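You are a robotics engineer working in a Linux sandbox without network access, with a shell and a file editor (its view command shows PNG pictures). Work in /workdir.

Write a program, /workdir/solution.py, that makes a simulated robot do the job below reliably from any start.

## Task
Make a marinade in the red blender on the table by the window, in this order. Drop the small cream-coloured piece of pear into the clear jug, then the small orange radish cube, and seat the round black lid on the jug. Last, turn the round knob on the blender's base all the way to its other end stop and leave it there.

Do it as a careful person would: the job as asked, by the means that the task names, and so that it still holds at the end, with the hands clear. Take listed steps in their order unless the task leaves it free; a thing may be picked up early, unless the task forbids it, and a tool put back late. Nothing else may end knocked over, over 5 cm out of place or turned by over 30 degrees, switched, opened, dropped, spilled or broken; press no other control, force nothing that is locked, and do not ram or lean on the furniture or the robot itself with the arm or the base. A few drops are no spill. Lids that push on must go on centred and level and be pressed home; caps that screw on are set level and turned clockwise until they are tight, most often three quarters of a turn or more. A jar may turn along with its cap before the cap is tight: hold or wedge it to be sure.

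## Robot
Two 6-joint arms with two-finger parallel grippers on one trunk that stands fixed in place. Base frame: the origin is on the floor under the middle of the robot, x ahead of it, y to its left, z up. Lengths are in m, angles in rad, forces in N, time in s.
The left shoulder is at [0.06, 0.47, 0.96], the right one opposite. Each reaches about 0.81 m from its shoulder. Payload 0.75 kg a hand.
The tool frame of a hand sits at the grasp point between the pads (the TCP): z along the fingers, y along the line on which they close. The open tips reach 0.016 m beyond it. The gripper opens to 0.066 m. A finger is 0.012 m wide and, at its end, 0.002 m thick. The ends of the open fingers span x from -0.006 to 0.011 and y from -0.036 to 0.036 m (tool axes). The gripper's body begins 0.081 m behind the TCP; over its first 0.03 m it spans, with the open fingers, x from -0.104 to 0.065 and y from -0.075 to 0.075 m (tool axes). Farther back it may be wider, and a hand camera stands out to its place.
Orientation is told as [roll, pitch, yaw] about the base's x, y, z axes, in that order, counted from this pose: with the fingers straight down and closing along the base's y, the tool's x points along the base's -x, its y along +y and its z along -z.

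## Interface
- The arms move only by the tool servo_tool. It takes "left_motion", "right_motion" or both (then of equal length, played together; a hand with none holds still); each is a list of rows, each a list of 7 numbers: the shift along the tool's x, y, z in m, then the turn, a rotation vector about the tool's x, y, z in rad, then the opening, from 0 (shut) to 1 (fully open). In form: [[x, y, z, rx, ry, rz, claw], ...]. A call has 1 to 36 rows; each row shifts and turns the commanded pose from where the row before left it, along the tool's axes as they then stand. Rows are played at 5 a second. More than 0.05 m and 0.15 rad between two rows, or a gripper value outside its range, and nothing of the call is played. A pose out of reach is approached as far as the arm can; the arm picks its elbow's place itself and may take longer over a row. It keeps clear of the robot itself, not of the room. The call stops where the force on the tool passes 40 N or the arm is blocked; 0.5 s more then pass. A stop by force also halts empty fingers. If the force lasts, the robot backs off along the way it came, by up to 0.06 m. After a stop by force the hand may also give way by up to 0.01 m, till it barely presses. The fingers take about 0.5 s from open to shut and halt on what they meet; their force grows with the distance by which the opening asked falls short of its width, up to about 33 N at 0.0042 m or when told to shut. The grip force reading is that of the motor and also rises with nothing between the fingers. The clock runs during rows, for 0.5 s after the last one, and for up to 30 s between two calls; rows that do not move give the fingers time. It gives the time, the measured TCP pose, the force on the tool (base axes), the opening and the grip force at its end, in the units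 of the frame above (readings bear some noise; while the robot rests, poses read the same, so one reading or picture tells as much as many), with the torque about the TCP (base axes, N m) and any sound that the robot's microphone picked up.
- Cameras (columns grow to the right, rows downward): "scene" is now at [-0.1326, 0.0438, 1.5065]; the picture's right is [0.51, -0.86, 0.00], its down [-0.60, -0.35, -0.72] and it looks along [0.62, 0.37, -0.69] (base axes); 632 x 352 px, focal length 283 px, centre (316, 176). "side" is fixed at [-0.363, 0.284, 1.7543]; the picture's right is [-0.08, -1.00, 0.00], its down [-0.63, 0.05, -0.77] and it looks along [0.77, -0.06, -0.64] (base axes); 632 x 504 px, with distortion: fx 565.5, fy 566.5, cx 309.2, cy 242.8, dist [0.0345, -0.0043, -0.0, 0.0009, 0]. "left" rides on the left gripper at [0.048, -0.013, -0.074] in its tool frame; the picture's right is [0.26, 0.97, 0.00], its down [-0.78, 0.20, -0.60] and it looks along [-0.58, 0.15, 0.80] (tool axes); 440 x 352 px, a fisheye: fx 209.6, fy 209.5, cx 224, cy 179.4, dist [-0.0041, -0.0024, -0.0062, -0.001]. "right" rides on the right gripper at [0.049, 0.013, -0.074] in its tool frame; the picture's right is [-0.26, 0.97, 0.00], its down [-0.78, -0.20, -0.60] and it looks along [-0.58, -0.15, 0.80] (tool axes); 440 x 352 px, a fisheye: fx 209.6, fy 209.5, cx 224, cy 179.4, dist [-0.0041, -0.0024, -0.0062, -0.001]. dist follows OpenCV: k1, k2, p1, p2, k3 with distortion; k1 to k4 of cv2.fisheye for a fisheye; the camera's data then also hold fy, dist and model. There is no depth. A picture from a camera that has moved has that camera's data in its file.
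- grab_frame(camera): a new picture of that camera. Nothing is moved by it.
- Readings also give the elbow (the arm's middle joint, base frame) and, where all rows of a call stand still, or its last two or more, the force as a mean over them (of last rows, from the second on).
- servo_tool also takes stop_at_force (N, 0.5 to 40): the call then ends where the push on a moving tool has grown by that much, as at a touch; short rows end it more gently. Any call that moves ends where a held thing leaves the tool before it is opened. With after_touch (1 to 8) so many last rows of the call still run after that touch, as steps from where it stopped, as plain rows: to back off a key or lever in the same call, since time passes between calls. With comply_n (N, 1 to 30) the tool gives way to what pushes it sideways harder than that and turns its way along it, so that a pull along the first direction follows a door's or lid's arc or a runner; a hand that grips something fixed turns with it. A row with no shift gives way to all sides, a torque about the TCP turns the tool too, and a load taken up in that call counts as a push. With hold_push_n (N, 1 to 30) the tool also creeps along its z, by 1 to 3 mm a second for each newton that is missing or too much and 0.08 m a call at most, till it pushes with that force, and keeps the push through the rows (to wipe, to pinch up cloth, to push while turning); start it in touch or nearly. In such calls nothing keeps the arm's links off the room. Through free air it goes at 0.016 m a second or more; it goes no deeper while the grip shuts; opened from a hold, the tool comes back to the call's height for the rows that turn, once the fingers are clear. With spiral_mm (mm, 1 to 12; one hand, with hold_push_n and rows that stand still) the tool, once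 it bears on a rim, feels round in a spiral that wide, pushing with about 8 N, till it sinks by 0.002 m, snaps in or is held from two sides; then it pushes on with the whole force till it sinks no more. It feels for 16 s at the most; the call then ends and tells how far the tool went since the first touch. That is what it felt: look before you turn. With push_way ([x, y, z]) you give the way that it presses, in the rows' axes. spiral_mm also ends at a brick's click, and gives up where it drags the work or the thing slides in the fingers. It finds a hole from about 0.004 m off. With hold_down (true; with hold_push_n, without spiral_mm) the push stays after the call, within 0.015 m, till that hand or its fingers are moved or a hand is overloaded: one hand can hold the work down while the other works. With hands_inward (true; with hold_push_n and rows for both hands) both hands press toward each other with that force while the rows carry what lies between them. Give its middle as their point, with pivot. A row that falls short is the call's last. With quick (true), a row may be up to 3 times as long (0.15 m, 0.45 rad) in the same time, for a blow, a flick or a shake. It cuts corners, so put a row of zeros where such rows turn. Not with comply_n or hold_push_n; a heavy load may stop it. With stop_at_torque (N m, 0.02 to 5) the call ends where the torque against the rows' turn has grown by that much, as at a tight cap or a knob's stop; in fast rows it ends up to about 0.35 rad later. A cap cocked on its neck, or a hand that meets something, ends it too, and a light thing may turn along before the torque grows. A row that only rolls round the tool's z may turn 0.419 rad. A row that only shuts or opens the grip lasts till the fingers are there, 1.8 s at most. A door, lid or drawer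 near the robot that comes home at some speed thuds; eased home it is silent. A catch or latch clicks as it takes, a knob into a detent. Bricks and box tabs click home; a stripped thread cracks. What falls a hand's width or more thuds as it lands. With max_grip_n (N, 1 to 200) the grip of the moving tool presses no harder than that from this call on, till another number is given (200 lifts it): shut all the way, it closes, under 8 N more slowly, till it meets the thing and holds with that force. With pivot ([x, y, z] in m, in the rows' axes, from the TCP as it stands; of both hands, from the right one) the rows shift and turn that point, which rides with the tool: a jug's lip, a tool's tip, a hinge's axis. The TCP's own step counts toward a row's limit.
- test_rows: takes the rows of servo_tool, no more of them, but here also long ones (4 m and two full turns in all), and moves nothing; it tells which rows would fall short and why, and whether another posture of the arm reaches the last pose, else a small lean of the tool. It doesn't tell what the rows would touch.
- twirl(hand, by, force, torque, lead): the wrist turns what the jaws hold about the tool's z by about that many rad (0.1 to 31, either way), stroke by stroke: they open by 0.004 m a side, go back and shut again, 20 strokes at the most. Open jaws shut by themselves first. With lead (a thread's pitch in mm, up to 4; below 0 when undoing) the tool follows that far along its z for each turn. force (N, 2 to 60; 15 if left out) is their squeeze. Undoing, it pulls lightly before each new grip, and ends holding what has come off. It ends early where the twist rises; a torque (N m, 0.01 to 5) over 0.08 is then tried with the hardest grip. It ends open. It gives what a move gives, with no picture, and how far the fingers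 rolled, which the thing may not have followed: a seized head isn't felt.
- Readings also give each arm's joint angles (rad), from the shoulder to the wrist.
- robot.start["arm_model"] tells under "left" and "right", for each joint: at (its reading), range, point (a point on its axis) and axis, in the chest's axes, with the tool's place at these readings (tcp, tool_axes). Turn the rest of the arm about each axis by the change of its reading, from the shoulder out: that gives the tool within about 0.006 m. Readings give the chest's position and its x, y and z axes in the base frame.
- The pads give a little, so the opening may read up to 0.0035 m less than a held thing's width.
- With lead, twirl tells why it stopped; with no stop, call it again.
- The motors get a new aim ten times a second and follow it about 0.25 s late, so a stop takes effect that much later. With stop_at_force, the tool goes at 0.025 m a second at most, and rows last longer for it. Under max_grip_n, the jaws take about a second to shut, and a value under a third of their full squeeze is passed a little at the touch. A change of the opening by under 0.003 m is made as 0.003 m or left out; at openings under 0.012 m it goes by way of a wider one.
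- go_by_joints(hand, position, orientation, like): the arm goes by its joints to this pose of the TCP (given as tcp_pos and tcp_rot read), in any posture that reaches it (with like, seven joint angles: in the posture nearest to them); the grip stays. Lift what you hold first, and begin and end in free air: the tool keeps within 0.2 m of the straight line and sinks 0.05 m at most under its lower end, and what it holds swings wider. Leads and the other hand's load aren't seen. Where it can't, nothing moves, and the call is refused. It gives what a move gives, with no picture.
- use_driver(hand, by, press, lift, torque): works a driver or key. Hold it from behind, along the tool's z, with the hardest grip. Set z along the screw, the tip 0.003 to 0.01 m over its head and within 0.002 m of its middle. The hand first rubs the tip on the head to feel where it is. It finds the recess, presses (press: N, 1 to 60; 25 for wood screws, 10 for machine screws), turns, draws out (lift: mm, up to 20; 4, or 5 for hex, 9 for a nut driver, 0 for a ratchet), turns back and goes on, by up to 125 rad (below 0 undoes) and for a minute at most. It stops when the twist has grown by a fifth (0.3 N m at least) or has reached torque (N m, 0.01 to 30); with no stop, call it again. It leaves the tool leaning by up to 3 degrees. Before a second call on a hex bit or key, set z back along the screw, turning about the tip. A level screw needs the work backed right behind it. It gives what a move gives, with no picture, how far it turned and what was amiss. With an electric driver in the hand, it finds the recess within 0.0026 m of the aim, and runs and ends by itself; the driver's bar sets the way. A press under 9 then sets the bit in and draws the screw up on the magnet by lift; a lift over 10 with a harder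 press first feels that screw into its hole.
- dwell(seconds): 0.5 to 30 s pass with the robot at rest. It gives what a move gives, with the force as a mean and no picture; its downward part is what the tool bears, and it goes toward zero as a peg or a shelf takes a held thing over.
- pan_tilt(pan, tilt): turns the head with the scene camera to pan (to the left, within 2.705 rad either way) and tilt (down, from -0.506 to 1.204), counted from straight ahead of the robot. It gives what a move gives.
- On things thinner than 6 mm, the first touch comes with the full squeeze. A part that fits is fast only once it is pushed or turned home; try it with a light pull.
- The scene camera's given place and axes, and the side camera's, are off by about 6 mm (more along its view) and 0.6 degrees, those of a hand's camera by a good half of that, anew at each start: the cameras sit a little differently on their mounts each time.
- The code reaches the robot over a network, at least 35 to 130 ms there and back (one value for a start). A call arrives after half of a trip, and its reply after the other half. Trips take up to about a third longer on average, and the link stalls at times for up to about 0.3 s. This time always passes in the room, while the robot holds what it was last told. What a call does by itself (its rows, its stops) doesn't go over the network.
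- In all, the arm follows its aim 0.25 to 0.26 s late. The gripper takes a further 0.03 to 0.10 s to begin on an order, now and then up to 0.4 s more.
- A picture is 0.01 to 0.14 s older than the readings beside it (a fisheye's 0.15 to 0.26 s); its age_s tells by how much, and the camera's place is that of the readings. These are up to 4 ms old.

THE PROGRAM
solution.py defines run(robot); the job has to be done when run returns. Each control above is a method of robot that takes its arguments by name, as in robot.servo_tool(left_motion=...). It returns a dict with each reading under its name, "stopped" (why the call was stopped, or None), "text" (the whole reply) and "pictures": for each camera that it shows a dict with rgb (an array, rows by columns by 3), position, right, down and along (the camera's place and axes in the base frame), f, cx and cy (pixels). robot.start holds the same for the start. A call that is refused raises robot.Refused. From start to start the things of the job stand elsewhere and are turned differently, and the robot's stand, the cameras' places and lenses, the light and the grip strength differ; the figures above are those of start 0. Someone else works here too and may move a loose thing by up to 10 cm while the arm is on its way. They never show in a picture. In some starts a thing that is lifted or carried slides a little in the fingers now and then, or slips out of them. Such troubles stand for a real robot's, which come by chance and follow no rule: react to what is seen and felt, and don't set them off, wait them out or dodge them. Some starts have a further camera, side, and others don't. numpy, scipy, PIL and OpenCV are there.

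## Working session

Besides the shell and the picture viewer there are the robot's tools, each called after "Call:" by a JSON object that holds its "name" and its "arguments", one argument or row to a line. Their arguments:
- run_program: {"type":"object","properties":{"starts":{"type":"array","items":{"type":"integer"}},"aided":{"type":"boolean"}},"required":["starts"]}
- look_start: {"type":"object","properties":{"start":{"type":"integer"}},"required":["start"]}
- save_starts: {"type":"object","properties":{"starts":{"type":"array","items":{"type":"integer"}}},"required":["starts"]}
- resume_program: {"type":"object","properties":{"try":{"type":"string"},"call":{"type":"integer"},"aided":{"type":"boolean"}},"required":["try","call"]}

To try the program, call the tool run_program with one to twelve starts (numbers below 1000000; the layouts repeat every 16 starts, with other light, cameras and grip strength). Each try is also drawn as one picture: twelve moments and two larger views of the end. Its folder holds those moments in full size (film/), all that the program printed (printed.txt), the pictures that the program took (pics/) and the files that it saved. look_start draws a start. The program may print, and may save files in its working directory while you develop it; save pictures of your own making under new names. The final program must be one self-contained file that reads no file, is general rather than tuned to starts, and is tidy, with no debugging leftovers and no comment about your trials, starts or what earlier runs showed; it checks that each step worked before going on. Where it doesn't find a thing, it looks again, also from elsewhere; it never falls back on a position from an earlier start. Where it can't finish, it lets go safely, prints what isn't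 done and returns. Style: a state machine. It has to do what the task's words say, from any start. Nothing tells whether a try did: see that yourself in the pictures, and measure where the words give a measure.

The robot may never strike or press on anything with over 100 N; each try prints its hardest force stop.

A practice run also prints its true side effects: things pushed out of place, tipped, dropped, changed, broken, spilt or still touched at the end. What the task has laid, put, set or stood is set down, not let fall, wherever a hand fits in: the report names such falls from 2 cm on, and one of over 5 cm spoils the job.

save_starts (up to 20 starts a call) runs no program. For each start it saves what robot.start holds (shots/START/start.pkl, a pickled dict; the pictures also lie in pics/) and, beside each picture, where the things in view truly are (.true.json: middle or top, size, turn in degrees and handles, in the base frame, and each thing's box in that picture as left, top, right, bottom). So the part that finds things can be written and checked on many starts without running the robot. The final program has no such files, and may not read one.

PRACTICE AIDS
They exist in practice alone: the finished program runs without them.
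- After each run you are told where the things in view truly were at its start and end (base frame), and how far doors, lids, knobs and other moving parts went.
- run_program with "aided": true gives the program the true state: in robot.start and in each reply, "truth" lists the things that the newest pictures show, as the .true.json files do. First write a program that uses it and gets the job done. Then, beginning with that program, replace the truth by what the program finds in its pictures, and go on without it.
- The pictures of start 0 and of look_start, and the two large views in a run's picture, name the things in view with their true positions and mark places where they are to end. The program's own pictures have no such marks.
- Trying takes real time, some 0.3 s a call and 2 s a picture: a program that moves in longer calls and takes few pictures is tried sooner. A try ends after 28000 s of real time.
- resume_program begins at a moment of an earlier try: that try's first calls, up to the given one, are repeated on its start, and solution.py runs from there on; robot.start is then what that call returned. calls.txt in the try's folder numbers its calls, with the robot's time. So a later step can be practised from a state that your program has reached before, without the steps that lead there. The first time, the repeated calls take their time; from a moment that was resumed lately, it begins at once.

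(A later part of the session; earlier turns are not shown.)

View /workdir/pics/m.jpg

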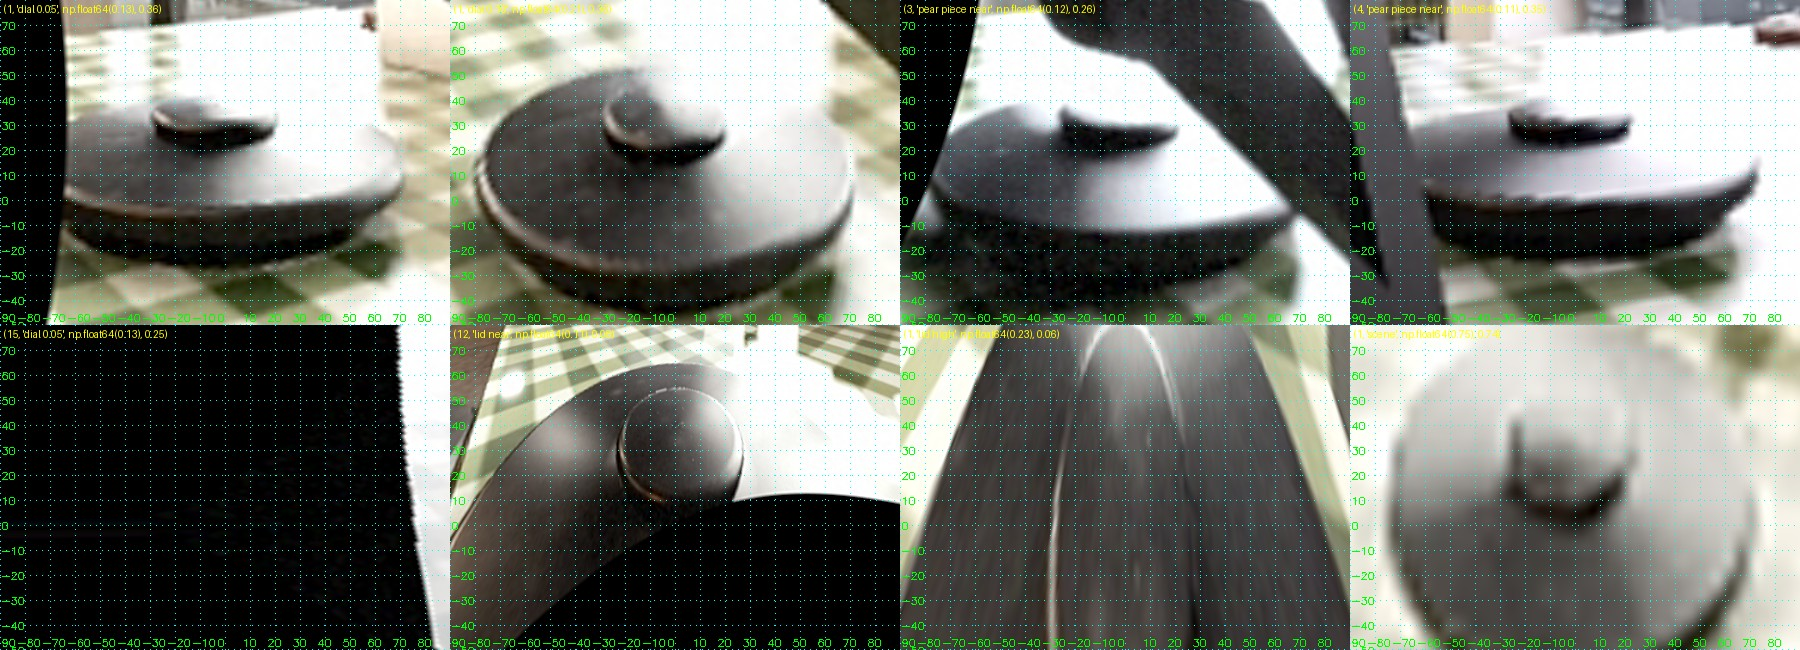

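View /workdir/pics/m2.jpg

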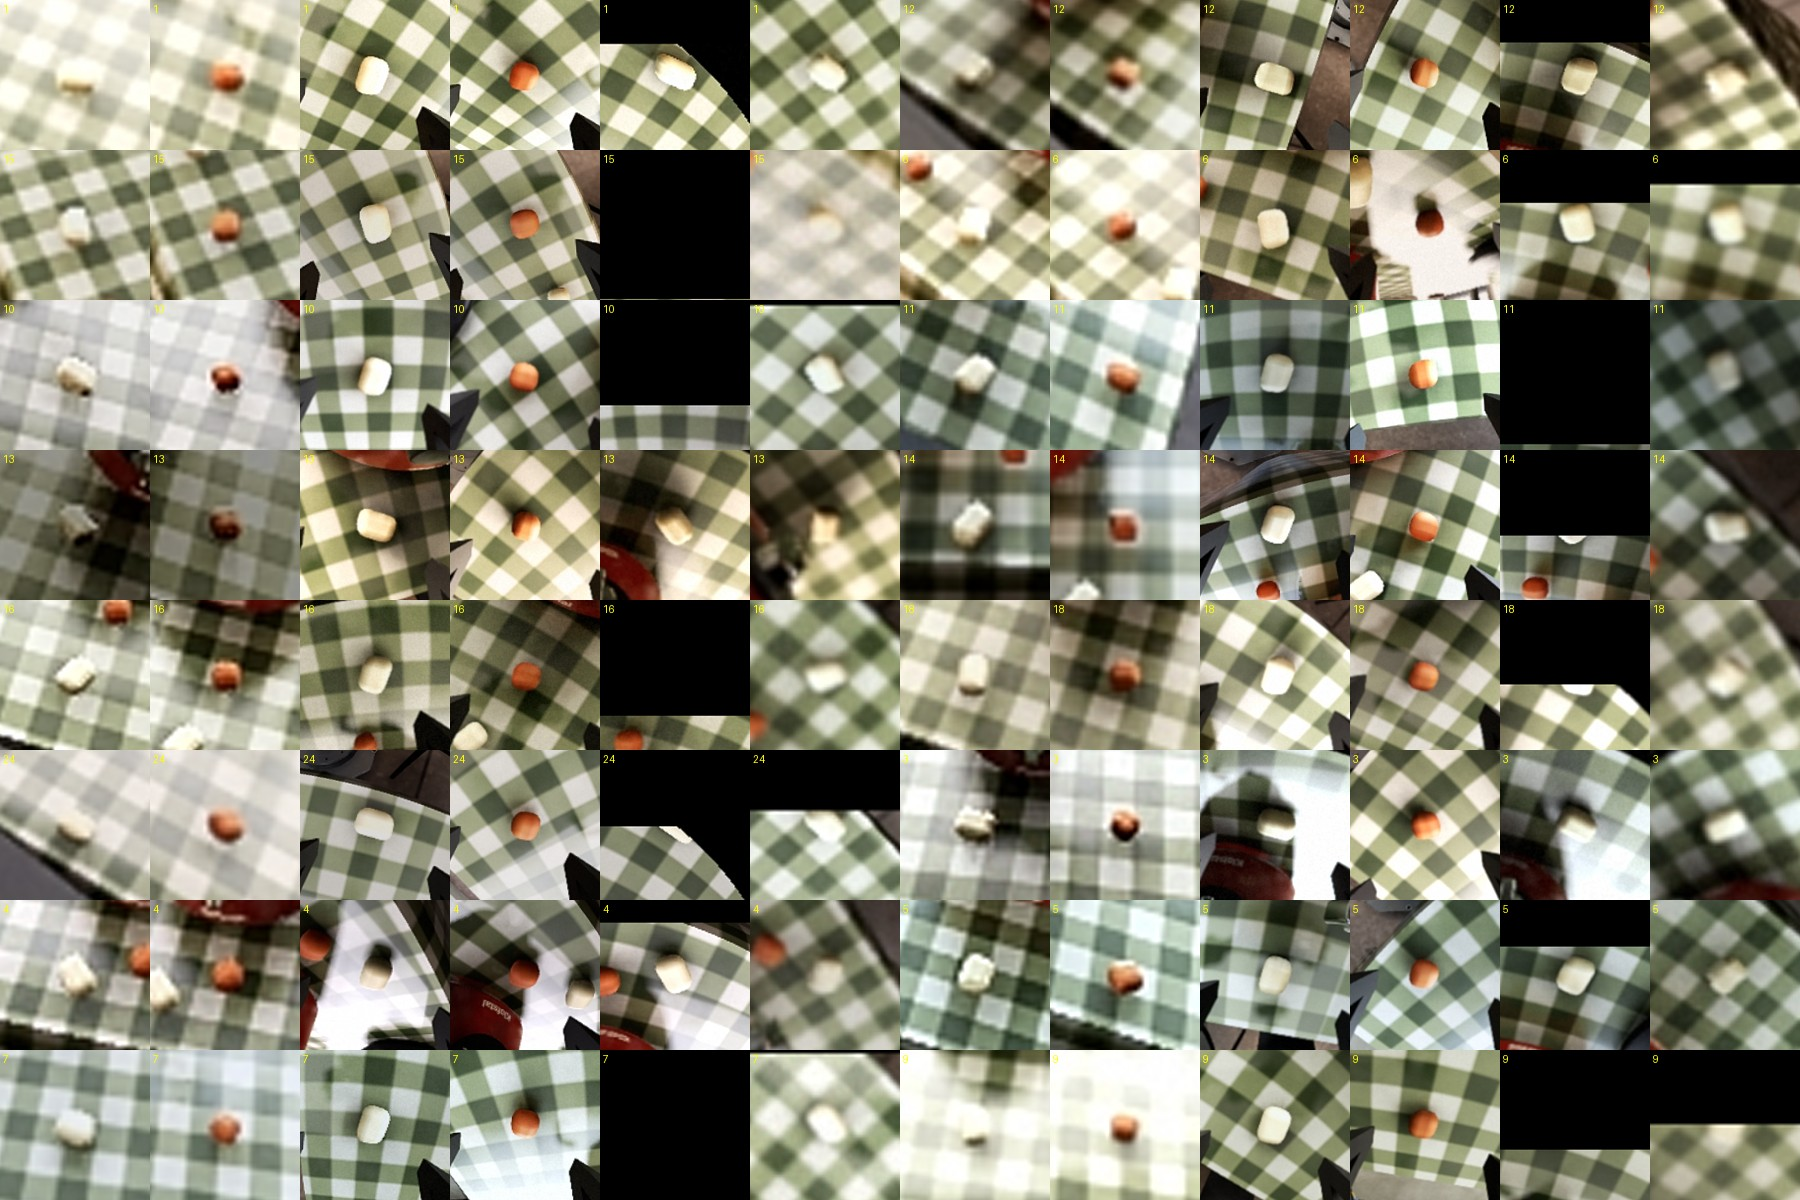

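```bash
cd /workdir && ls && cat src/a_base.py src/b_cloth.py
```

```text
an1.py
an2.py
an3.py
build.py
cam.py
cloth.py
cloth0.py
data.pkl
dev.py
exp
fake.py
mkdata.py
mont.py
pics
runs
shots
show_truth.py
solution.py
src
start0
t_base.py
t_body.py
t_dbg.py
t_err.py
t_geo.py
t_geo2.py
t_lag.py
t_lay.py
t_prof.py
t_reg.py
t_reg2.py
t_reg3.py
"""Make a marinade: pear, then radish into the blender's jug, lid on, knob to its far stop.

The checks of the tablecloth are the common ruler. Every picture is registered to them, which
tells where the camera truly is, and through the hand cameras also where the hands truly are.
The job itself is the state machine in class Job at the end of the file.
"""
import copy
import itertools

import cv2
import numpy as np
from scipy.optimize import least_squares
from scipy.sparse.csgraph import dijkstra
from scipy.spatial.transform import Rotation

# ---------------------------------------------------------------------------------------------
# What the things are like (m, rad). Profiles are (radius, height above the thing's foot).
# ---------------------------------------------------------------------------------------------
TABLE_Z = 0.75
CHECK = 0.04697
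BASE_PROFILE = np.array([(0.082, 0.004), (0.085, 0.012), (0.085, 0.025), (0.084, 0.04), (0.082, 0.06),
                         (0.079, 0.08), (0.076, 0.10), (0.072, 0.115), (0.066, 0.13), (0.058, 0.142)])
UP = np.array([0.0, 0.0, 1.0])


# ---------------------------------------------------------------------------------------------
# Small geometry
# ---------------------------------------------------------------------------------------------
def turn(vector):
    return Rotation.from_rotvec(vector).as_matrix()


def turn_of(matrix):
    return Rotation.from_matrix(matrix).as_rotvec()


def wrap(angle):
    return (angle + np.pi) % (2 * np.pi) - np.pi


def norm(v):
    return np.linalg.norm(v, axis=-1)


def unit(v):
    return v / (norm(v)[..., None] + 1e-12)


def heading(angle):
    return np.stack([np.cos(angle), np.sin(angle), np.zeros_like(angle)], -1)


def bearing(v):
    return np.arctan2(v[..., 1], v[..., 0])


def at_height(point, z):
    return np.array([point[0], point[1], z])


def apart(a, b):
    return float(np.hypot(a[0] - b[0], a[1] - b[1]))


def circle(axis, count):
    """Points on the unit circle round an axis, counter-clockwise as seen from its tip."""
    first = unit(np.cross(axis, UP if abs(axis[2]) < 0.9 else (0.0, -1.0, 0.0)))
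    angles = np.arange(count)[:, None] * 2 * np.pi / count
    return np.cos(angles) * first + np.sin(angles) * np.cross(axis, first)


def rings(profile, count=72):
    """Points on a solid of revolution that stands on the origin."""
    around = heading(np.arange(count) * 2 * np.pi / count)
    return np.concatenate([radius * around + height * UP for radius, height in profile])


# ---------------------------------------------------------------------------------------------
# Pictures
# ---------------------------------------------------------------------------------------------
class View:
    """A picture with the place and lens of its camera."""

    def __init__(self, picture):
        self.rgb = np.asarray(picture["rgb"]).astype(np.float32)
        self.pos = np.array(picture["position"], float)
        axes = np.array([picture["right"], picture["down"], picture["along"]], float).T
        self.rot = Rotation.from_matrix(axes).as_matrix()
        self.focal = np.array([picture["f"], picture.get("fy", picture["f"])], float)
        self.centre = np.array([picture["cx"], picture["cy"]], float) - 0.5
        self.fisheye = picture.get("model") == "fisheye"
        self.dist = np.array(picture.get("dist", np.zeros(4)), float)
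        self.open = np.zeros(self.rgb.shape[:2], np.float32)
        self.open[2:-2, 2:-2] = 1
        if self.fisheye:
            rows, columns = np.indices(self.open.shape)
            self.open *= np.hypot(columns - self.centre[0], rows - self.centre[1]) < 1.02 * self.focal[0]
        self.registered = False

    def placed(self, pos, rot):
        other = copy.copy(self)
        other.pos, other.rot = pos, rot
        return other

    def _stretch(self, square):
        k = self.dist
        if self.fisheye:
            return 1 + square * (k[0] + square * (k[1] + square * (k[2] + square * k[3])))
        return 1 + square * (k[0] + square * k[1])

    def project(self, points):
        local = (np.asarray(points, float) - self.pos) @ self.rot
        side = norm(local[..., :2]) + 1e-12
        angle = np.minimum(np.arctan2(side, local[..., 2]), 1.5 if self.fisheye else 1.1)
        radius = angle if self.fisheye else np.tan(angle)
        return local[..., :2] * (radius * self._stretch(radius ** 2) / side)[..., None] * self.focal + self.centre

    def rays(self, pixels):
        flat = (np.asarray(pixels, float) - self.centre) / self.focal
        seen = norm(flat) + 1e-12
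        radius = seen
        for _ in range(10):
            radius = seen / self._stretch(np.minimum(radius, 1.5) ** 2)
        angle = radius if self.fisheye else np.arctan(radius)
        local = np.concatenate([flat * (np.sin(angle) / seen)[..., None], np.cos(angle)[..., None]], -1)
        return local @ self.rot.T

    def on_level(self, pixels, z):
        rays = self.rays(pixels)
        return self.pos + rays * ((z - self.pos[2]) / np.minimum(rays[..., 2], -1e-3))[..., None]

    def pixel_size(self, points):
        return norm(np.asarray(points) - self.pos) / self.focal[0]

    def shows(self, points):
        return sample(self.open, self.project(points).reshape(1, -1, 2))[0] > 0.99

    def hide(self, points, grow=0):
        """Leaves what lies within the outline of these points out of all measurements."""
        hull = cv2.convexHull(np.round(self.project(points)).astype(np.int32))
        cv2.fillConvexPoly(self.open, hull, 0)
        if grow:
            cv2.polylines(self.open, [hull], True, 0, 2 * grow)

    def hide_balls(self, centres, radii):
        """Leaves what these balls cover out of all measurements."""
        for centre, radius in zip(centres, radii):
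            ahead = unit(centre - self.pos)
            if ahead @ self.rot[:, 2] > 0.3 and norm(centre - self.pos) > 1.5 * radius:
                self.hide(centre + radius * circle(ahead, 12))


def sample(image, pixels):
    pixels = pixels.astype(np.float32)
    return cv2.remap(image, pixels[..., 0], pixels[..., 1], cv2.INTER_LINEAR)


def smooth(image, sigma):
    return cv2.GaussianBlur(image.astype(np.float32), (0, 0), sigma)


class Cloth:
    """The grid of the tablecloth, to which pictures are registered."""

    REACH = 12

    def __init__(self, angle, origin, middle):
        self.angle = angle
        self.axes = turn(angle * UP)[:, :2]
        self.origin = at_height(origin, TABLE_Z)
        self.middle = at_height(middle, TABLE_Z)

    @classmethod
    def find(cls, view, middle):
        """The cloth around this place; the view's place over the floor plan fixes the frame."""
        angles = np.radians(np.arange(-45, 45, 5))
        counts = [cls(a, middle, middle).phases(view)[2].sum() for a in angles]
        angle = np.angle(np.sum(np.square(counts) * np.exp(4j * angles))) / 4
        fit = cls(angle, middle, middle).register(view, np.diag([0.02, 0.02, 0.06, 0.05, 0.05, 0.015]) ** 2)
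        if fit is None:
            return None
        placed = fit[0]
        slip = turn_of(placed.rot @ view.rot.T)[2]
        origin = view.pos + turn(-slip * UP) @ (at_height(middle, TABLE_Z) - placed.pos)
        return cls(angle - slip, origin, middle)

    def grid(self, around, reach, steps):
        """Points on the cloth, so many to a check, and their cloth coordinates in checks."""
        first = np.round((at_height(around, TABLE_Z) - self.origin) @ self.axes / CHECK)
        line = np.arange(-reach * steps, reach * steps + 1) / steps
        coords = first + np.stack(np.meshgrid(line, line, indexing="ij"), -1)
        return self.origin + coords * CHECK @ self.axes.T, coords

    def flattened(self, view, steps):
        """The cloth as seen from above: points, coordinates, brightness, where it shows, and a pixel's size."""
        red, green, blue = np.moveaxis(view.rgb, -1, 0)
        plain = cv2.erode(view.open * (green > 20) * (red < 1.35 * green + 10), np.ones((3, 3)))
        points, coords = self.grid(self.middle, self.REACH, steps)
        pixels = view.project(points)
        footprint = norm(points - view.pos) * view.pixel_size(points) / (view.pos[2] - TABLE_Z)
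        known = (sample(plain, pixels) > 0.99) & (footprint < CHECK / 4)
        return points, coords, sample(smooth((red + blue) / 2, 0.8), pixels), known, footprint

    def phases(self, view):
        """How far the stripes lie off their place, wherever both sets of them show clearly."""
        def box(a):
            return cv2.blur(a.astype(np.float32), (9, 9))

        points, coords, gray, known, footprint = self.flattened(view, 9)
        cover = box(known)
        detail = (gray - box(gray * known) / (cover + 1e-6)) * known
        waves = np.stack([box(detail * np.cos(2 * np.pi * c)) - 1j * box(detail * np.sin(2 * np.pi * c))
                          for c in np.moveaxis(coords, -1, 0)], -1)
        share = np.abs(waves) / (np.sqrt(np.abs(box(detail ** 2))) + 1.5)[..., None]
        clear = (cover > 0.97) & (share.min(-1) > 0.27) & (norm(share) > 0.52)
        return points[::3, ::3], np.angle(waves[::3, ::3]), clear[::3, ::3], footprint[::3, ::3]

    def slopes(self, view, points):
        """How the stripes seem to move at these points as the camera turns and shifts."""
        reach = points - view.pos
        shift = self.axes.T - (reach @ self.axes / reach[..., 2:])[..., None] * UP
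        return np.concatenate([np.cross(reach[..., None, :], shift), shift], -1)

    def stripe_spacing(self, view):
        """Differences between neighbours, which give the turn with no doubt about whole checks."""
        points, phase, clear, footprint = self.phases(view)
        slope = self.slopes(view, points)
        parts = [((slope[a] - slope[b])[clear[a] & clear[b]].reshape(-1, 6),
                  wrap(phase[a] - phase[b])[clear[a] & clear[b]].ravel() * CHECK / (2 * np.pi),
                  np.hypot(0.0007, 0.4 * footprint[a][clear[a] & clear[b]]).repeat(2))
                 for a, b in ((np.s_[2:], np.s_[:-2]), (np.s_[:, 2:], np.s_[:, :-2]))]
        return [np.concatenate(part) for part in zip(*parts)] + [np.zeros(6)]

    def stripe_places(self, view):
        points, phase, clear, footprint = self.phases(view)
        noise = np.hypot(0.0007, 0.4 * footprint[clear])
        common = np.angle((np.exp(1j * phase[clear]) / noise[:, None]).sum(0))
        offset = (wrap(phase[clear] - common) + common) * CHECK / (2 * np.pi)
        return (self.slopes(view, points[clear]).reshape(-1, 6), offset.ravel(), noise.repeat(2),
                np.append(np.zeros(3), self.axes @ common * CHECK / (2 * np.pi)))

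    def stripe_edges(self, view):
        """Where the edge of a stripe lies within each half check."""
        half, strip = 10, 5
        points, _, gray, known, footprint = self.flattened(view, 2 * half)
        parts = []
        for axis in (0, 1):
            spots, level, shown, size = (np.swapaxes(a, 0, axis) for a in (points, gray, known, footprint))
            shape = (len(level) // half, half, len(level) // strip, strip)
            fall = -np.diff(level[:, :-1], axis=0).reshape(shape).mean(-1) * (-1) ** np.arange(shape[0])[:, None, None]
            steep = np.maximum(fall, 1e-3) ** 3
            offset = -np.einsum("ijk,j->ik", steep, np.arange(half) - half / 2 + 0.5) / steep.sum(1) * CHECK / (2 * half)
            drop = fall.sum(1)
            good = shown[:-1, :-1].reshape(shape).all((1, 3)) & (drop > 6) & (drop > 0.6 * np.abs(fall).sum(1))
            good &= cv2.blur(good.astype(np.float32), (5, 3)) > 0.5
            middles = np.s_[half // 2::half, strip // 2::strip]
            parts.append((self.slopes(view, spots[middles][good])[:, axis], offset[good],
                          np.hypot(0.0005, 0.3 * size[middles][good]) * np.hypot(1, 15 / drop[good])))
        return [np.concatenate(part) for part in zip(*parts)] + [np.zeros(6)]

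    def register(self, view, covariance):
        """The view as the cloth places it, and the covariance of its turn and shift; or None."""
        prior = np.linalg.inv(covariance)
        change, placed = np.zeros(6), view
        rough = [self.stripe_spacing] * 3 if covariance[:3, :3].trace() > 0.04 ** 2 else []
        for measure in rough + [self.stripe_places] * 2 + [self.stripe_edges] * 4:
            slope, offset, noise, step = measure(placed)
            if len(offset) < 40:
                if rough or measure == self.stripe_edges:
                    return None
                continue
            for _ in range(6):
                misfit = np.abs(offset - slope @ step) / noise
                weight = (1 + (misfit / max(1.5, 2.5 * np.median(misfit))) ** 2) ** -2 / noise ** 2 / 9
                firmness = (slope.T * weight) @ slope + prior
                step = np.linalg.solve(firmness, (slope.T * weight) @ offset - prior @ change)
            placed = placed.placed(placed.pos + step[3:], turn(step[:3]) @ placed.rot)
            change = np.concatenate([turn_of(placed.rot @ view.rot.T), placed.pos - view.pos])
        if np.median(misfit) > 1.5 or change @ prior @ change > 25:
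            return None
        placed.registered = True
        return placed, np.linalg.inv(firmness)


# ---------------------------------------------------------------------------------------------
# Fitting known shapes to edges
# ---------------------------------------------------------------------------------------------
def outline(view, points, count):
    """Evenly spread points on the silhouette of a convex solid, and its outward normals."""
    ahead = unit(points.mean(0) - view.pos)
    right = unit(np.cross(view.rot[:, 1], ahead))
    reach = points - view.pos
    flat = np.stack([reach @ right, reach @ np.cross(ahead, right)], -1) / np.maximum(reach @ ahead, 1e-3)[:, None]
    order = cv2.convexHull(flat.astype(np.float32), returnPoints=False)[:, 0]
    order = np.append(order, order[0])
    length = np.concatenate([[0], np.cumsum(norm(np.diff(view.project(points[order]), axis=0)))])
    marks = np.linspace(0, length[-1], count, endpoint=False)
    chosen = np.stack([np.interp(marks, length, points[order, k]) for k in range(3)], -1)
    pixels = view.project(chosen)
    along = unit(np.roll(pixels, -1, 0) - np.roll(pixels, 1, 0))
    normals = np.stack([along[:, 1], -along[:, 0]], -1)
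    return chosen, normals * np.sign(np.sum(normals * (pixels - pixels.mean(0))))


def edges(view, image, points, normals, reach):
    """Where along each normal, within reach (pixels), the image falls most steeply, and how."""
    line = np.arange(-np.ceil(reach) - 1.5, np.ceil(reach) + 1.6, 0.5)
    pixels = view.project(points)[:, None] + line[:, None] * normals[:, None]
    values = sample(image, pixels)
    fall = values[:, :-4] - values[:, 4:]
    line = line[2:-2]
    best = 1 + np.argmax((fall * np.exp(-0.3 * (line / reach) ** 2))[:, 1:-1], axis=1)
    before, peak, after = (fall[np.arange(len(best)), best + k] for k in (-1, 0, 1))
    offset = line[best] + 0.25 * np.clip((before - after) / np.minimum(before - 2 * peak + after, -1e-6), -2, 2)
    seen = (sample(view.open, pixels).min(1) > 0.99) & (peak >= np.maximum(before, after))
    return offset, peak * seen, sample(view.open, pixels)[:, len(line) // 2 + 2] > 0.99


def fit_edges(contours, guess, spread, reaches, contrast):
    """Fits a shape's parameters to edges.

    contours(parameters) lists (view, image, points, normals, slopes), where slopes tells how the
    points move with the parameters. reaches (m) narrows the search from round to round.
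    Gives the parameters, their covariance and the share of the visible outline that agrees.
    """
    value = np.array(guess, float)
    prior = np.diag(1 / np.square(spread))
    for reach in reaches:
        rows, offsets, weights, windows, visible = [], [], [], [], 0
        for view, image, points, normals, slopes in contours(value):
            if len(points) == 0:
                continue
            window = max(1.5, reach / np.median(view.pixel_size(points)))
            offset, strength, shown = edges(view, image, points, normals, window)
            moved = view.project(points[:, None] + 1e-5 * slopes) - view.project(points)[:, None]
            rows.append(np.einsum("nki,ni->nk", moved, normals) / 1e-5)
            offsets.append(offset)
            weights.append(np.clip(2 * strength / contrast - 1, 0, 1))
            windows.append(np.full(len(points), max(0.6, window / 4)))
            visible += shown.sum()
        if visible < 8:
            return value, np.linalg.inv(prior), 0.0
        rows, offsets, weights, windows = map(np.concatenate, (rows, offsets, weights, windows))
        step = np.zeros(len(value))
        for slack in (4, 2, 1, 1, 1):
            misfit = (offsets - rows @ step) / windows
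            weight = weights * (1 + (misfit / slack) ** 2) ** -2 / windows ** 2 / 2
            firmness = (rows.T * weight) @ rows + prior
            step = np.linalg.solve(firmness, (rows.T * weight) @ offsets - prior @ (value - guess))
        value += step
    return value, np.linalg.inv(firmness), float(np.sum(weights * (np.abs(misfit) < 2)) / visible)


def redness(view):
    red, green, blue = np.moveaxis(smooth(view.rgb, 0.6), -1, 0)
    return (red - np.maximum(green, blue)) / 100
```

```bash
cd /workdir && cat src/d_kin.py src/e_arm.py
```

```text
# ---------------------------------------------------------------------------------------------
# Kinematics. A posture is (waist, shoulder, elbow, forearm roll, wrist pitch, wrist roll).
# ---------------------------------------------------------------------------------------------
SHOULDER = {"left": np.array([0.06, 0.47, 0.96]), "right": np.array([0.06, -0.47, 0.96])}
UPPER_ARM, FOREARM, HAND, CRANK = 0.3059, 0.30, 0.1997, 0.1961
LOWEST = np.array([-2.0, -1.5, 0.38, -2.9, -1.72, -2.9])
HIGHEST = np.array([2.0, 1.17, 2.98, 2.9, 2.08, 2.9])
FINGERS_DOWN = np.diag([-1.0, 1.0, -1.0])
FLANGE = np.array([[0.0, 0.0, 1.0], [0.0, 1.0, 0.0], [-1.0, 0.0, 0.0]])
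FULL_OPENING = 0.066


def about(axis, angle):
    angle = np.asarray(angle, float)
    a, b = (axis + 1) % 3, (axis + 2) % 3
    matrix = np.zeros(angle.shape + (3, 3))
    matrix[..., axis, axis] = 1
    matrix[..., a, a] = matrix[..., b, b] = np.cos(angle)
    matrix[..., b, a] = np.sin(angle)
    matrix[..., a, b] = -np.sin(angle)
    return matrix


def aimed(yaw, tilt):
    """The tool's axes with the fingers raised by tilt from straight down toward yaw."""
    return about(2, yaw) @ about(1, -tilt) @ FINGERS_DOWN


def forward(side, q):
    """The TCP, the tool's axes, the elbow and the wrist of one posture or of many."""
    q = np.moveaxis(np.asarray(q, float), -1, 0)
    waist = about(2, q[0])
    forearm = waist @ about(1, q[1] + q[2] - np.pi / 2)
    elbow = SHOULDER[side] + UPPER_ARM * (waist @ about(1, q[1] + CRANK))[..., 2]
    wrist = elbow + FOREARM * forearm[..., 0]
    rot = forearm @ about(0, q[3]) @ about(1, q[4]) @ about(0, q[5]) @ FLANGE
    return wrist + HAND * rot[..., 2], rot, elbow, wrist


def postures(side, pos, rot):
    """The postures within the joints' ranges that give this pose."""
    wrist = pos - HAND * rot[:, 2] - SHOULDER[side]
    cosine = (wrist @ wrist - UPPER_ARM ** 2 - FOREARM ** 2) / (2 * UPPER_ARM * FOREARM)
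    if abs(cosine) > 1:
        return []
    bend = np.arccos(cosine)
    lean = np.arctan2(norm(wrist[:2]), wrist[2]) - np.arctan2(FOREARM * np.sin(bend), UPPER_ARM + FOREARM * cosine)
    arm = [bearing(wrist), lean - CRANK, bend + CRANK]
    rest = (about(2, arm[0]) @ about(1, arm[1] + arm[2] - np.pi / 2)).T @ rot @ FLANGE.T
    found = [np.array(arm + [np.arctan2(s * rest[1, 0], -s * rest[2, 0]), s * np.arccos(np.clip(rest[0, 0], -1, 1)),
                             np.arctan2(s * rest[0, 1], s * rest[0, 2])]) for s in (1, -1)]
    return [q for q in found if within_range(q)]


def within_range(q):
    return bool(np.all(q >= LOWEST) and np.all(q <= HIGHEST))


def jacobian(side, q):
    """How the tool turns and shifts with each joint."""
    pos, rot = forward(side, np.vstack([q, q + 1e-5 * np.eye(6)]))[:2]
    return np.vstack([turn_of(rot[1:] @ rot[0].T).T, (pos[1:] - pos[0]).T]) / 1e-5


def posture_near(side, pos, rot, q, yaw_matters=True):
    """The posture next to q for this pose; near a straight wrist the turn gives way, not the place."""
    weight = np.array([1, 1, 1 if yaw_matters else 0.02, 10, 10, 10])
    start = q = np.array(q, float)
    for _ in range(8):
        now, axes = forward(side, q)[:2]
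        spin = np.eye(3) if yaw_matters else turn(turn_of(axes @ rot.T)[2] * UP)
        slope = jacobian(side, q) * weight[:, None]
        miss = np.concatenate([turn_of(spin @ rot @ axes.T), pos - now]) * weight
        step = np.linalg.solve(slope.T @ slope + 0.002 * np.eye(6), slope.T @ miss - 0.002 * (q - start))
        q = q + step * min(1.0, 0.5 / (np.abs(step).max() + 1e-9))
        if np.abs(step).max() < 1e-4:
            break
    return q


def between(first, last, step=0.05):
    count = max(1, int(np.ceil(np.abs(last - first).max() / step)))
    return first + np.linspace(0, 1, count + 1)[:, None] * (last - first)


def through(stops, step=0.05):
    return np.concatenate([[stops[0]]] + [between(a, b, step)[1:] for a, b in zip(stops, stops[1:])])


def paced(side, path, pace):
    """Postures along a path, one for each row, that start and end gently; pace is in m a row."""
    pos, rot = forward(side, path)[:2]
    swing = norm(turn_of(rot[1:] @ rot[:-1].transpose(0, 2, 1)))
    steps = np.max([norm(np.diff(pos, axis=0)), 0.25 * swing, 0.25 * np.abs(np.diff(path, axis=0)).max(1)], 0)
    length = np.concatenate([[0], np.cumsum(steps + 1e-9)])
    count = int(np.ceil(length[-1] / pace)) + 2
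    speed = np.minimum(1, np.minimum(np.arange(1, count + 1) / 2.5, np.arange(count, 0, -1) / 3.5))
    marks = np.cumsum(speed) / speed.sum() * length[-1]
    return np.stack([np.interp(marks, length, joint) for joint in path.T], -1)


# ---------------------------------------------------------------------------------------------
# The robot's body as a set of balls (x, y, z, radius)
# ---------------------------------------------------------------------------------------------
FINGER_BALLS = np.array([(0.003, 0.001, 0.011, 0.006), (0.003, 0.003, 0.001, 0.008), (0.003, 0.007, -0.012, 0.012),
                         (0.003, 0.012, -0.028, 0.016), (0.003, 0.017, -0.046, 0.02), (0.002, 0.022, -0.066, 0.022)])
HAND_BALLS = np.array(
    [(0.0, y, -0.1, 0.03) for y in (-0.058, -0.029, 0.029, 0.058)]
    + [(0.0, 0.0, z, 0.038) for z in (-0.115, -0.145, -0.175)]
    + [(-0.05, 0.0, -0.115, 0.024), (-0.088, 0.0, -0.104, 0.032), (-0.092, 0.0, -0.125, 0.03),
       (0.035, 0.0, -0.098, 0.022), (0.05, 0.013, -0.084, 0.017), (0.05, -0.013, -0.084, 0.017)])
FINGERS = np.s_[:2 * len(FINGER_BALLS)]
LINK_RADII = np.array([0.045, 0.058, 0.058, 0.045, 0.04, 0.04, 0.04, 0.048, 0.045, 0.045, 0.045])


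def tool_balls(opening):
    finger = FINGER_BALLS + (0, opening / 2, 0, 0)
    return np.concatenate([finger, finger * (1, -1, 1, 1), HAND_BALLS])


def body_balls(side, path, balls):
    """The centres and radii of these balls on the tool, then of the arm's links, along a path."""
    pos, rot, elbow, wrist = forward(side, path)
    on_tool = pos[:, None] + np.einsum("nij,kj->nki", rot, balls[:, :3])
    forearm = wrist[:, None] + np.linspace(0, 1, 8)[:, None] * (elbow - wrist)[:, None]
    upper_arm = elbow[:, None] + np.linspace(0.2, 0.6, 3)[:, None] * (SHOULDER[side] - elbow)[:, None]
    return np.concatenate([on_tool, forearm, upper_arm], 1), np.concatenate([balls[:, 3], LINK_RADII])


# ---------------------------------------------------------------------------------------------
# An arm with soft joints, whose errors are learned from its camera
# ---------------------------------------------------------------------------------------------
class Arm:
    """Postures and poses are true ones in the cloth's frame, unless called reading or command."""

    # Reading less command after a joint has moved backward and forward, and its growth with the reach.
    LAG = np.array([[0.003, 0.009, 0.004, 0.002, 0.005, 0.003], [-0.003, -0.007, -0.007, -0.002, -0.002, -0.003]])
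    SAG = np.array([[0.0, 0.097, 0.025, 0.0, 0.0, 0.0], [0.0, 0.031, 0.017, 0.0, 0.0, 0.0]])
    # The errors: the joints' zeros, the arm's place, the camera's place and turn on the hand.
    ZERO, PLACE, MOUNT, MOUNT_TURN = np.s_[0:6], np.s_[6:9], np.s_[9:12], np.s_[12:15]
    SPREAD = np.array([0.013, 0.008, 0.008, 0.045, 0.04, 0.05, 0.009, 0.007, 0.002] + [0.004] * 3 + [0.005] * 3)
    WOBBLE = np.diag([0.002] * 3 + [0.0007] * 3) ** 2
    FAST, SLOW, CREEP = 0.03, 0.012, 0.005

    def __init__(self, robot, side):
        self.robot, self.side = robot, side
        self.errors, self.doubt = np.zeros(15), np.diag(self.SPREAD ** 2)
        self.sightings = []
        self.lag, self.way = self.LAG.copy(), np.zeros(6, int)
        self.command = self.mount = None
        self.note(robot.start)
        self.claw = min(1.0, self.width / FULL_OPENING)
        self.load = np.zeros((0, 4))
        self.rest = self.reading.copy()

    def note(self, reply):
        angles = np.array(reply[self.side + "_joint angles"])[[0, 1, 3, 4, 5, 6]]
        mirror = -1 if self.side == "left" else 1
        rot = Rotation.from_euler("xyz", reply[self.side + "_tcp_rot"]).as_matrix() @ FINGERS_DOWN
        self.reading = posture_near(self.side, np.array(reply[self.side + "_tcp_pos"]), rot,
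                                    angles * (mirror, 1, 1, mirror, 1, mirror))
        self.width = reply[self.side + "_grip_width"]
        self.reply = reply

    def posture(self):
        return self.reading + self.errors[self.ZERO]

    def pose(self, posture=None):
        pos, rot = forward(self.side, self.posture() if posture is None else posture)[:2]
        return pos + self.errors[self.PLACE], rot

    def postures(self, pos, rot):
        return postures(self.side, pos - self.errors[self.PLACE], rot)

    def posture_for(self, pos, rot, near=None, yaw_matters=True):
        near = self.posture() if near is None else near
        return posture_near(self.side, pos - self.errors[self.PLACE], rot, near, yaw_matters)

    def balls(self, path=None, opening=None):
        """The balls that cover the fingers, the hand, its load and the links, along a path."""
        on_tool = np.concatenate([tool_balls(self.width if opening is None else opening), self.load])
        centres, radii = body_balls(self.side, self.posture()[None] if path is None else path, on_tool)
        return centres + self.errors[self.PLACE], radii

    # -- seeing -------------------------------------------------------------------------------
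    def camera(self, reading, errors):
        pos, rot = forward(self.side, reading + errors[self.ZERO])[:2]
        return (pos + errors[self.PLACE] + rot @ (self.mount[0] + errors[self.MOUNT]),
                rot @ turn(errors[self.MOUNT_TURN]) @ self.mount[1])

    def picture(self):
        """The hand camera's view from where the arm is thought to be."""
        view = View(self.robot.grab_frame(camera=self.side)["pictures"][self.side])
        if self.mount is None:
            pos, rot = forward(self.side, self.reading)[:2]
            self.mount = (view.pos - pos) @ rot, rot.T @ view.rot
        return view.placed(*self.camera(self.reading, self.errors))

    def register(self, view, cloth):
        """The view as the cloth places it, if that shows, with its covariance; else None."""
        moved = [self.camera(self.reading, self.errors + 1e-5 * e) for e in np.eye(15)]
        slope = np.array([np.append(turn_of(rot @ view.rot.T), pos - view.pos) for pos, rot in moved]).T / 1e-5
        expected = slope @ self.doubt @ slope.T + np.diag([0.015] * 3 + [0.006] * 3) ** 2
        return cloth.register(view, expected)

    def learn(self, view, covariance):
        """Fits the arm's errors to all the places where its camera has been found, this one included."""
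        self.sightings.append((self.reading, view.pos, view.rot, np.linalg.inv(np.linalg.cholesky(covariance + self.WOBBLE))))
        readings, places, axes, scales = map(np.array, zip(*self.sightings))

        def misfit(errors):
            pos, rot = self.camera(readings, errors)
            miss = np.hstack([turn_of(axes @ rot.transpose(0, 2, 1)), places - pos])
            return np.append(np.einsum("nij,nj->ni", scales, miss), errors / self.SPREAD)

        fit = least_squares(misfit, self.errors, x_scale=self.SPREAD, loss="soft_l1", f_scale=2.0)
        self.errors, self.doubt = fit.x, np.linalg.inv(fit.jac.T @ fit.jac)

    # -- moving -------------------------------------------------------------------------------
    def leading(self, reading):
        """The command that leaves the joints at this reading, given the way that each has come."""
        pos, _, elbow, wrist = forward(self.side, reading)
        reach = (0.4 * elbow + 0.33 * wrist + 0.27 * pos - SHOULDER[self.side]) @ heading(reading[0])
        return reading - (self.lag + reach * self.SAG)[self.way, np.arange(6)]

    def synchronise(self):
        """Makes the commanded pose a known one, by a move to where the arm is."""
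        command = self.leading(self.reading)
        pos, rot = forward(self.side, command)[:2]
        angles = Rotation.from_matrix(rot @ FINGERS_DOWN).as_euler("xyz")
        self.note(self.robot.go_by_joints(hand=self.side, position=pos.tolist(), orientation=angles.tolist(),
                                          like=list(self.reply[self.side + "_joint angles"])))
        self.command = command

    def play(self, rows, **options):
        for first in range(0, len(rows), 36):
            self.note(self.robot.servo_tool(**{self.side + "_motion": rows[first:first + 36]}, **options))
            if self.reply["stopped"]:
                return False
        return True

    def rows(self, commands):
        """The rows that take the commanded pose through these postures."""
        rows = []
        for first, last in zip(commands, commands[1:]):
            for count in itertools.count(1):
                pos, rot = forward(self.side, np.linspace(first, last, count + 1))[:2]
                shift = np.einsum("nij,ni->nj", rot[:-1], np.diff(pos, axis=0))
                swing = turn_of(rot[:-1].transpose(0, 2, 1) @ rot[1:])
                if norm(shift).max() < 0.048 and norm(swing).max() < 0.145:
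                    break
            rows += np.hstack([shift, swing, np.full((count, 1), self.claw)]).tolist()
        return rows

    def follow(self, path, pace, free=True, **options):
        """Takes the joints along a path, leading each by its friction. False if it was stopped."""
        joints = np.arange(6)
        if self.command is None:
            self.command = self.leading(self.reading)
        aim, moved, commands = self.reading, np.zeros(6, bool), [self.command]
        for reading in paced(self.side, np.vstack([aim, path - self.errors[self.ZERO]]), pace):
            ahead = (reading - aim) * (2 * self.way - 1)
            going = (ahead > np.where(moved, 0, 0.001)) | (ahead < -0.002)
            self.way = np.where(going, reading > aim, self.way).astype(int)
            aim = np.where(going, reading, aim)
            moved |= going
            commands.append(np.where(moved, self.leading(aim), self.command))
        done = self.play(self.rows(commands), **options)
        self.command = commands[-1] if done else None
        if done and free:
            miss = moved * np.clip(self.reading - aim, -0.012, 0.012)
            self.lag[self.way, joints] += 0.6 * miss
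            self.lag[1 - self.way, joints] += 0.2 * miss
        return done

    def line(self, pos, rot=None, yaw_matters=True):
        """The path on which the TCP goes straight to a pose."""
        here, axes = self.pose()
        swing = np.zeros(3) if rot is None else turn_of(rot @ axes.T)
        path = [self.posture()]
        for share in np.linspace(0, 1, 2 + int(norm(pos - here) / 0.02 + norm(swing) / 0.1))[1:]:
            path.append(self.posture_for(here + share * (pos - here), turn(share * swing) @ axes, path[-1], yaw_matters))

    def settle(self, goal, within=0.0015, tries=3):
        """Takes up what a move has left of the way to a posture."""
        for _ in range(tries):
            (here, axes), (pos, rot) = self.pose(), self.pose(goal)
            if norm(pos - here) < within and norm(turn_of(rot @ axes.T)) < 12 * within:
                break
            if not self.follow(goal[None], self.SLOW):
                return False
        return True

    def wait(self, rows=2):
        self.play([[0.0] * 6 + [self.claw]] * rows)

    def grip(self, opening, force=None):
        """Sets the fingers' opening (m) and gives them the time to get there."""
        self.claw = float(np.clip(opening / FULL_OPENING, 0, 1))
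        self.play([[0.0] * 6 + [self.claw]] * 3, **({"max_grip_n": force} if force else {}))
        return self.width
```

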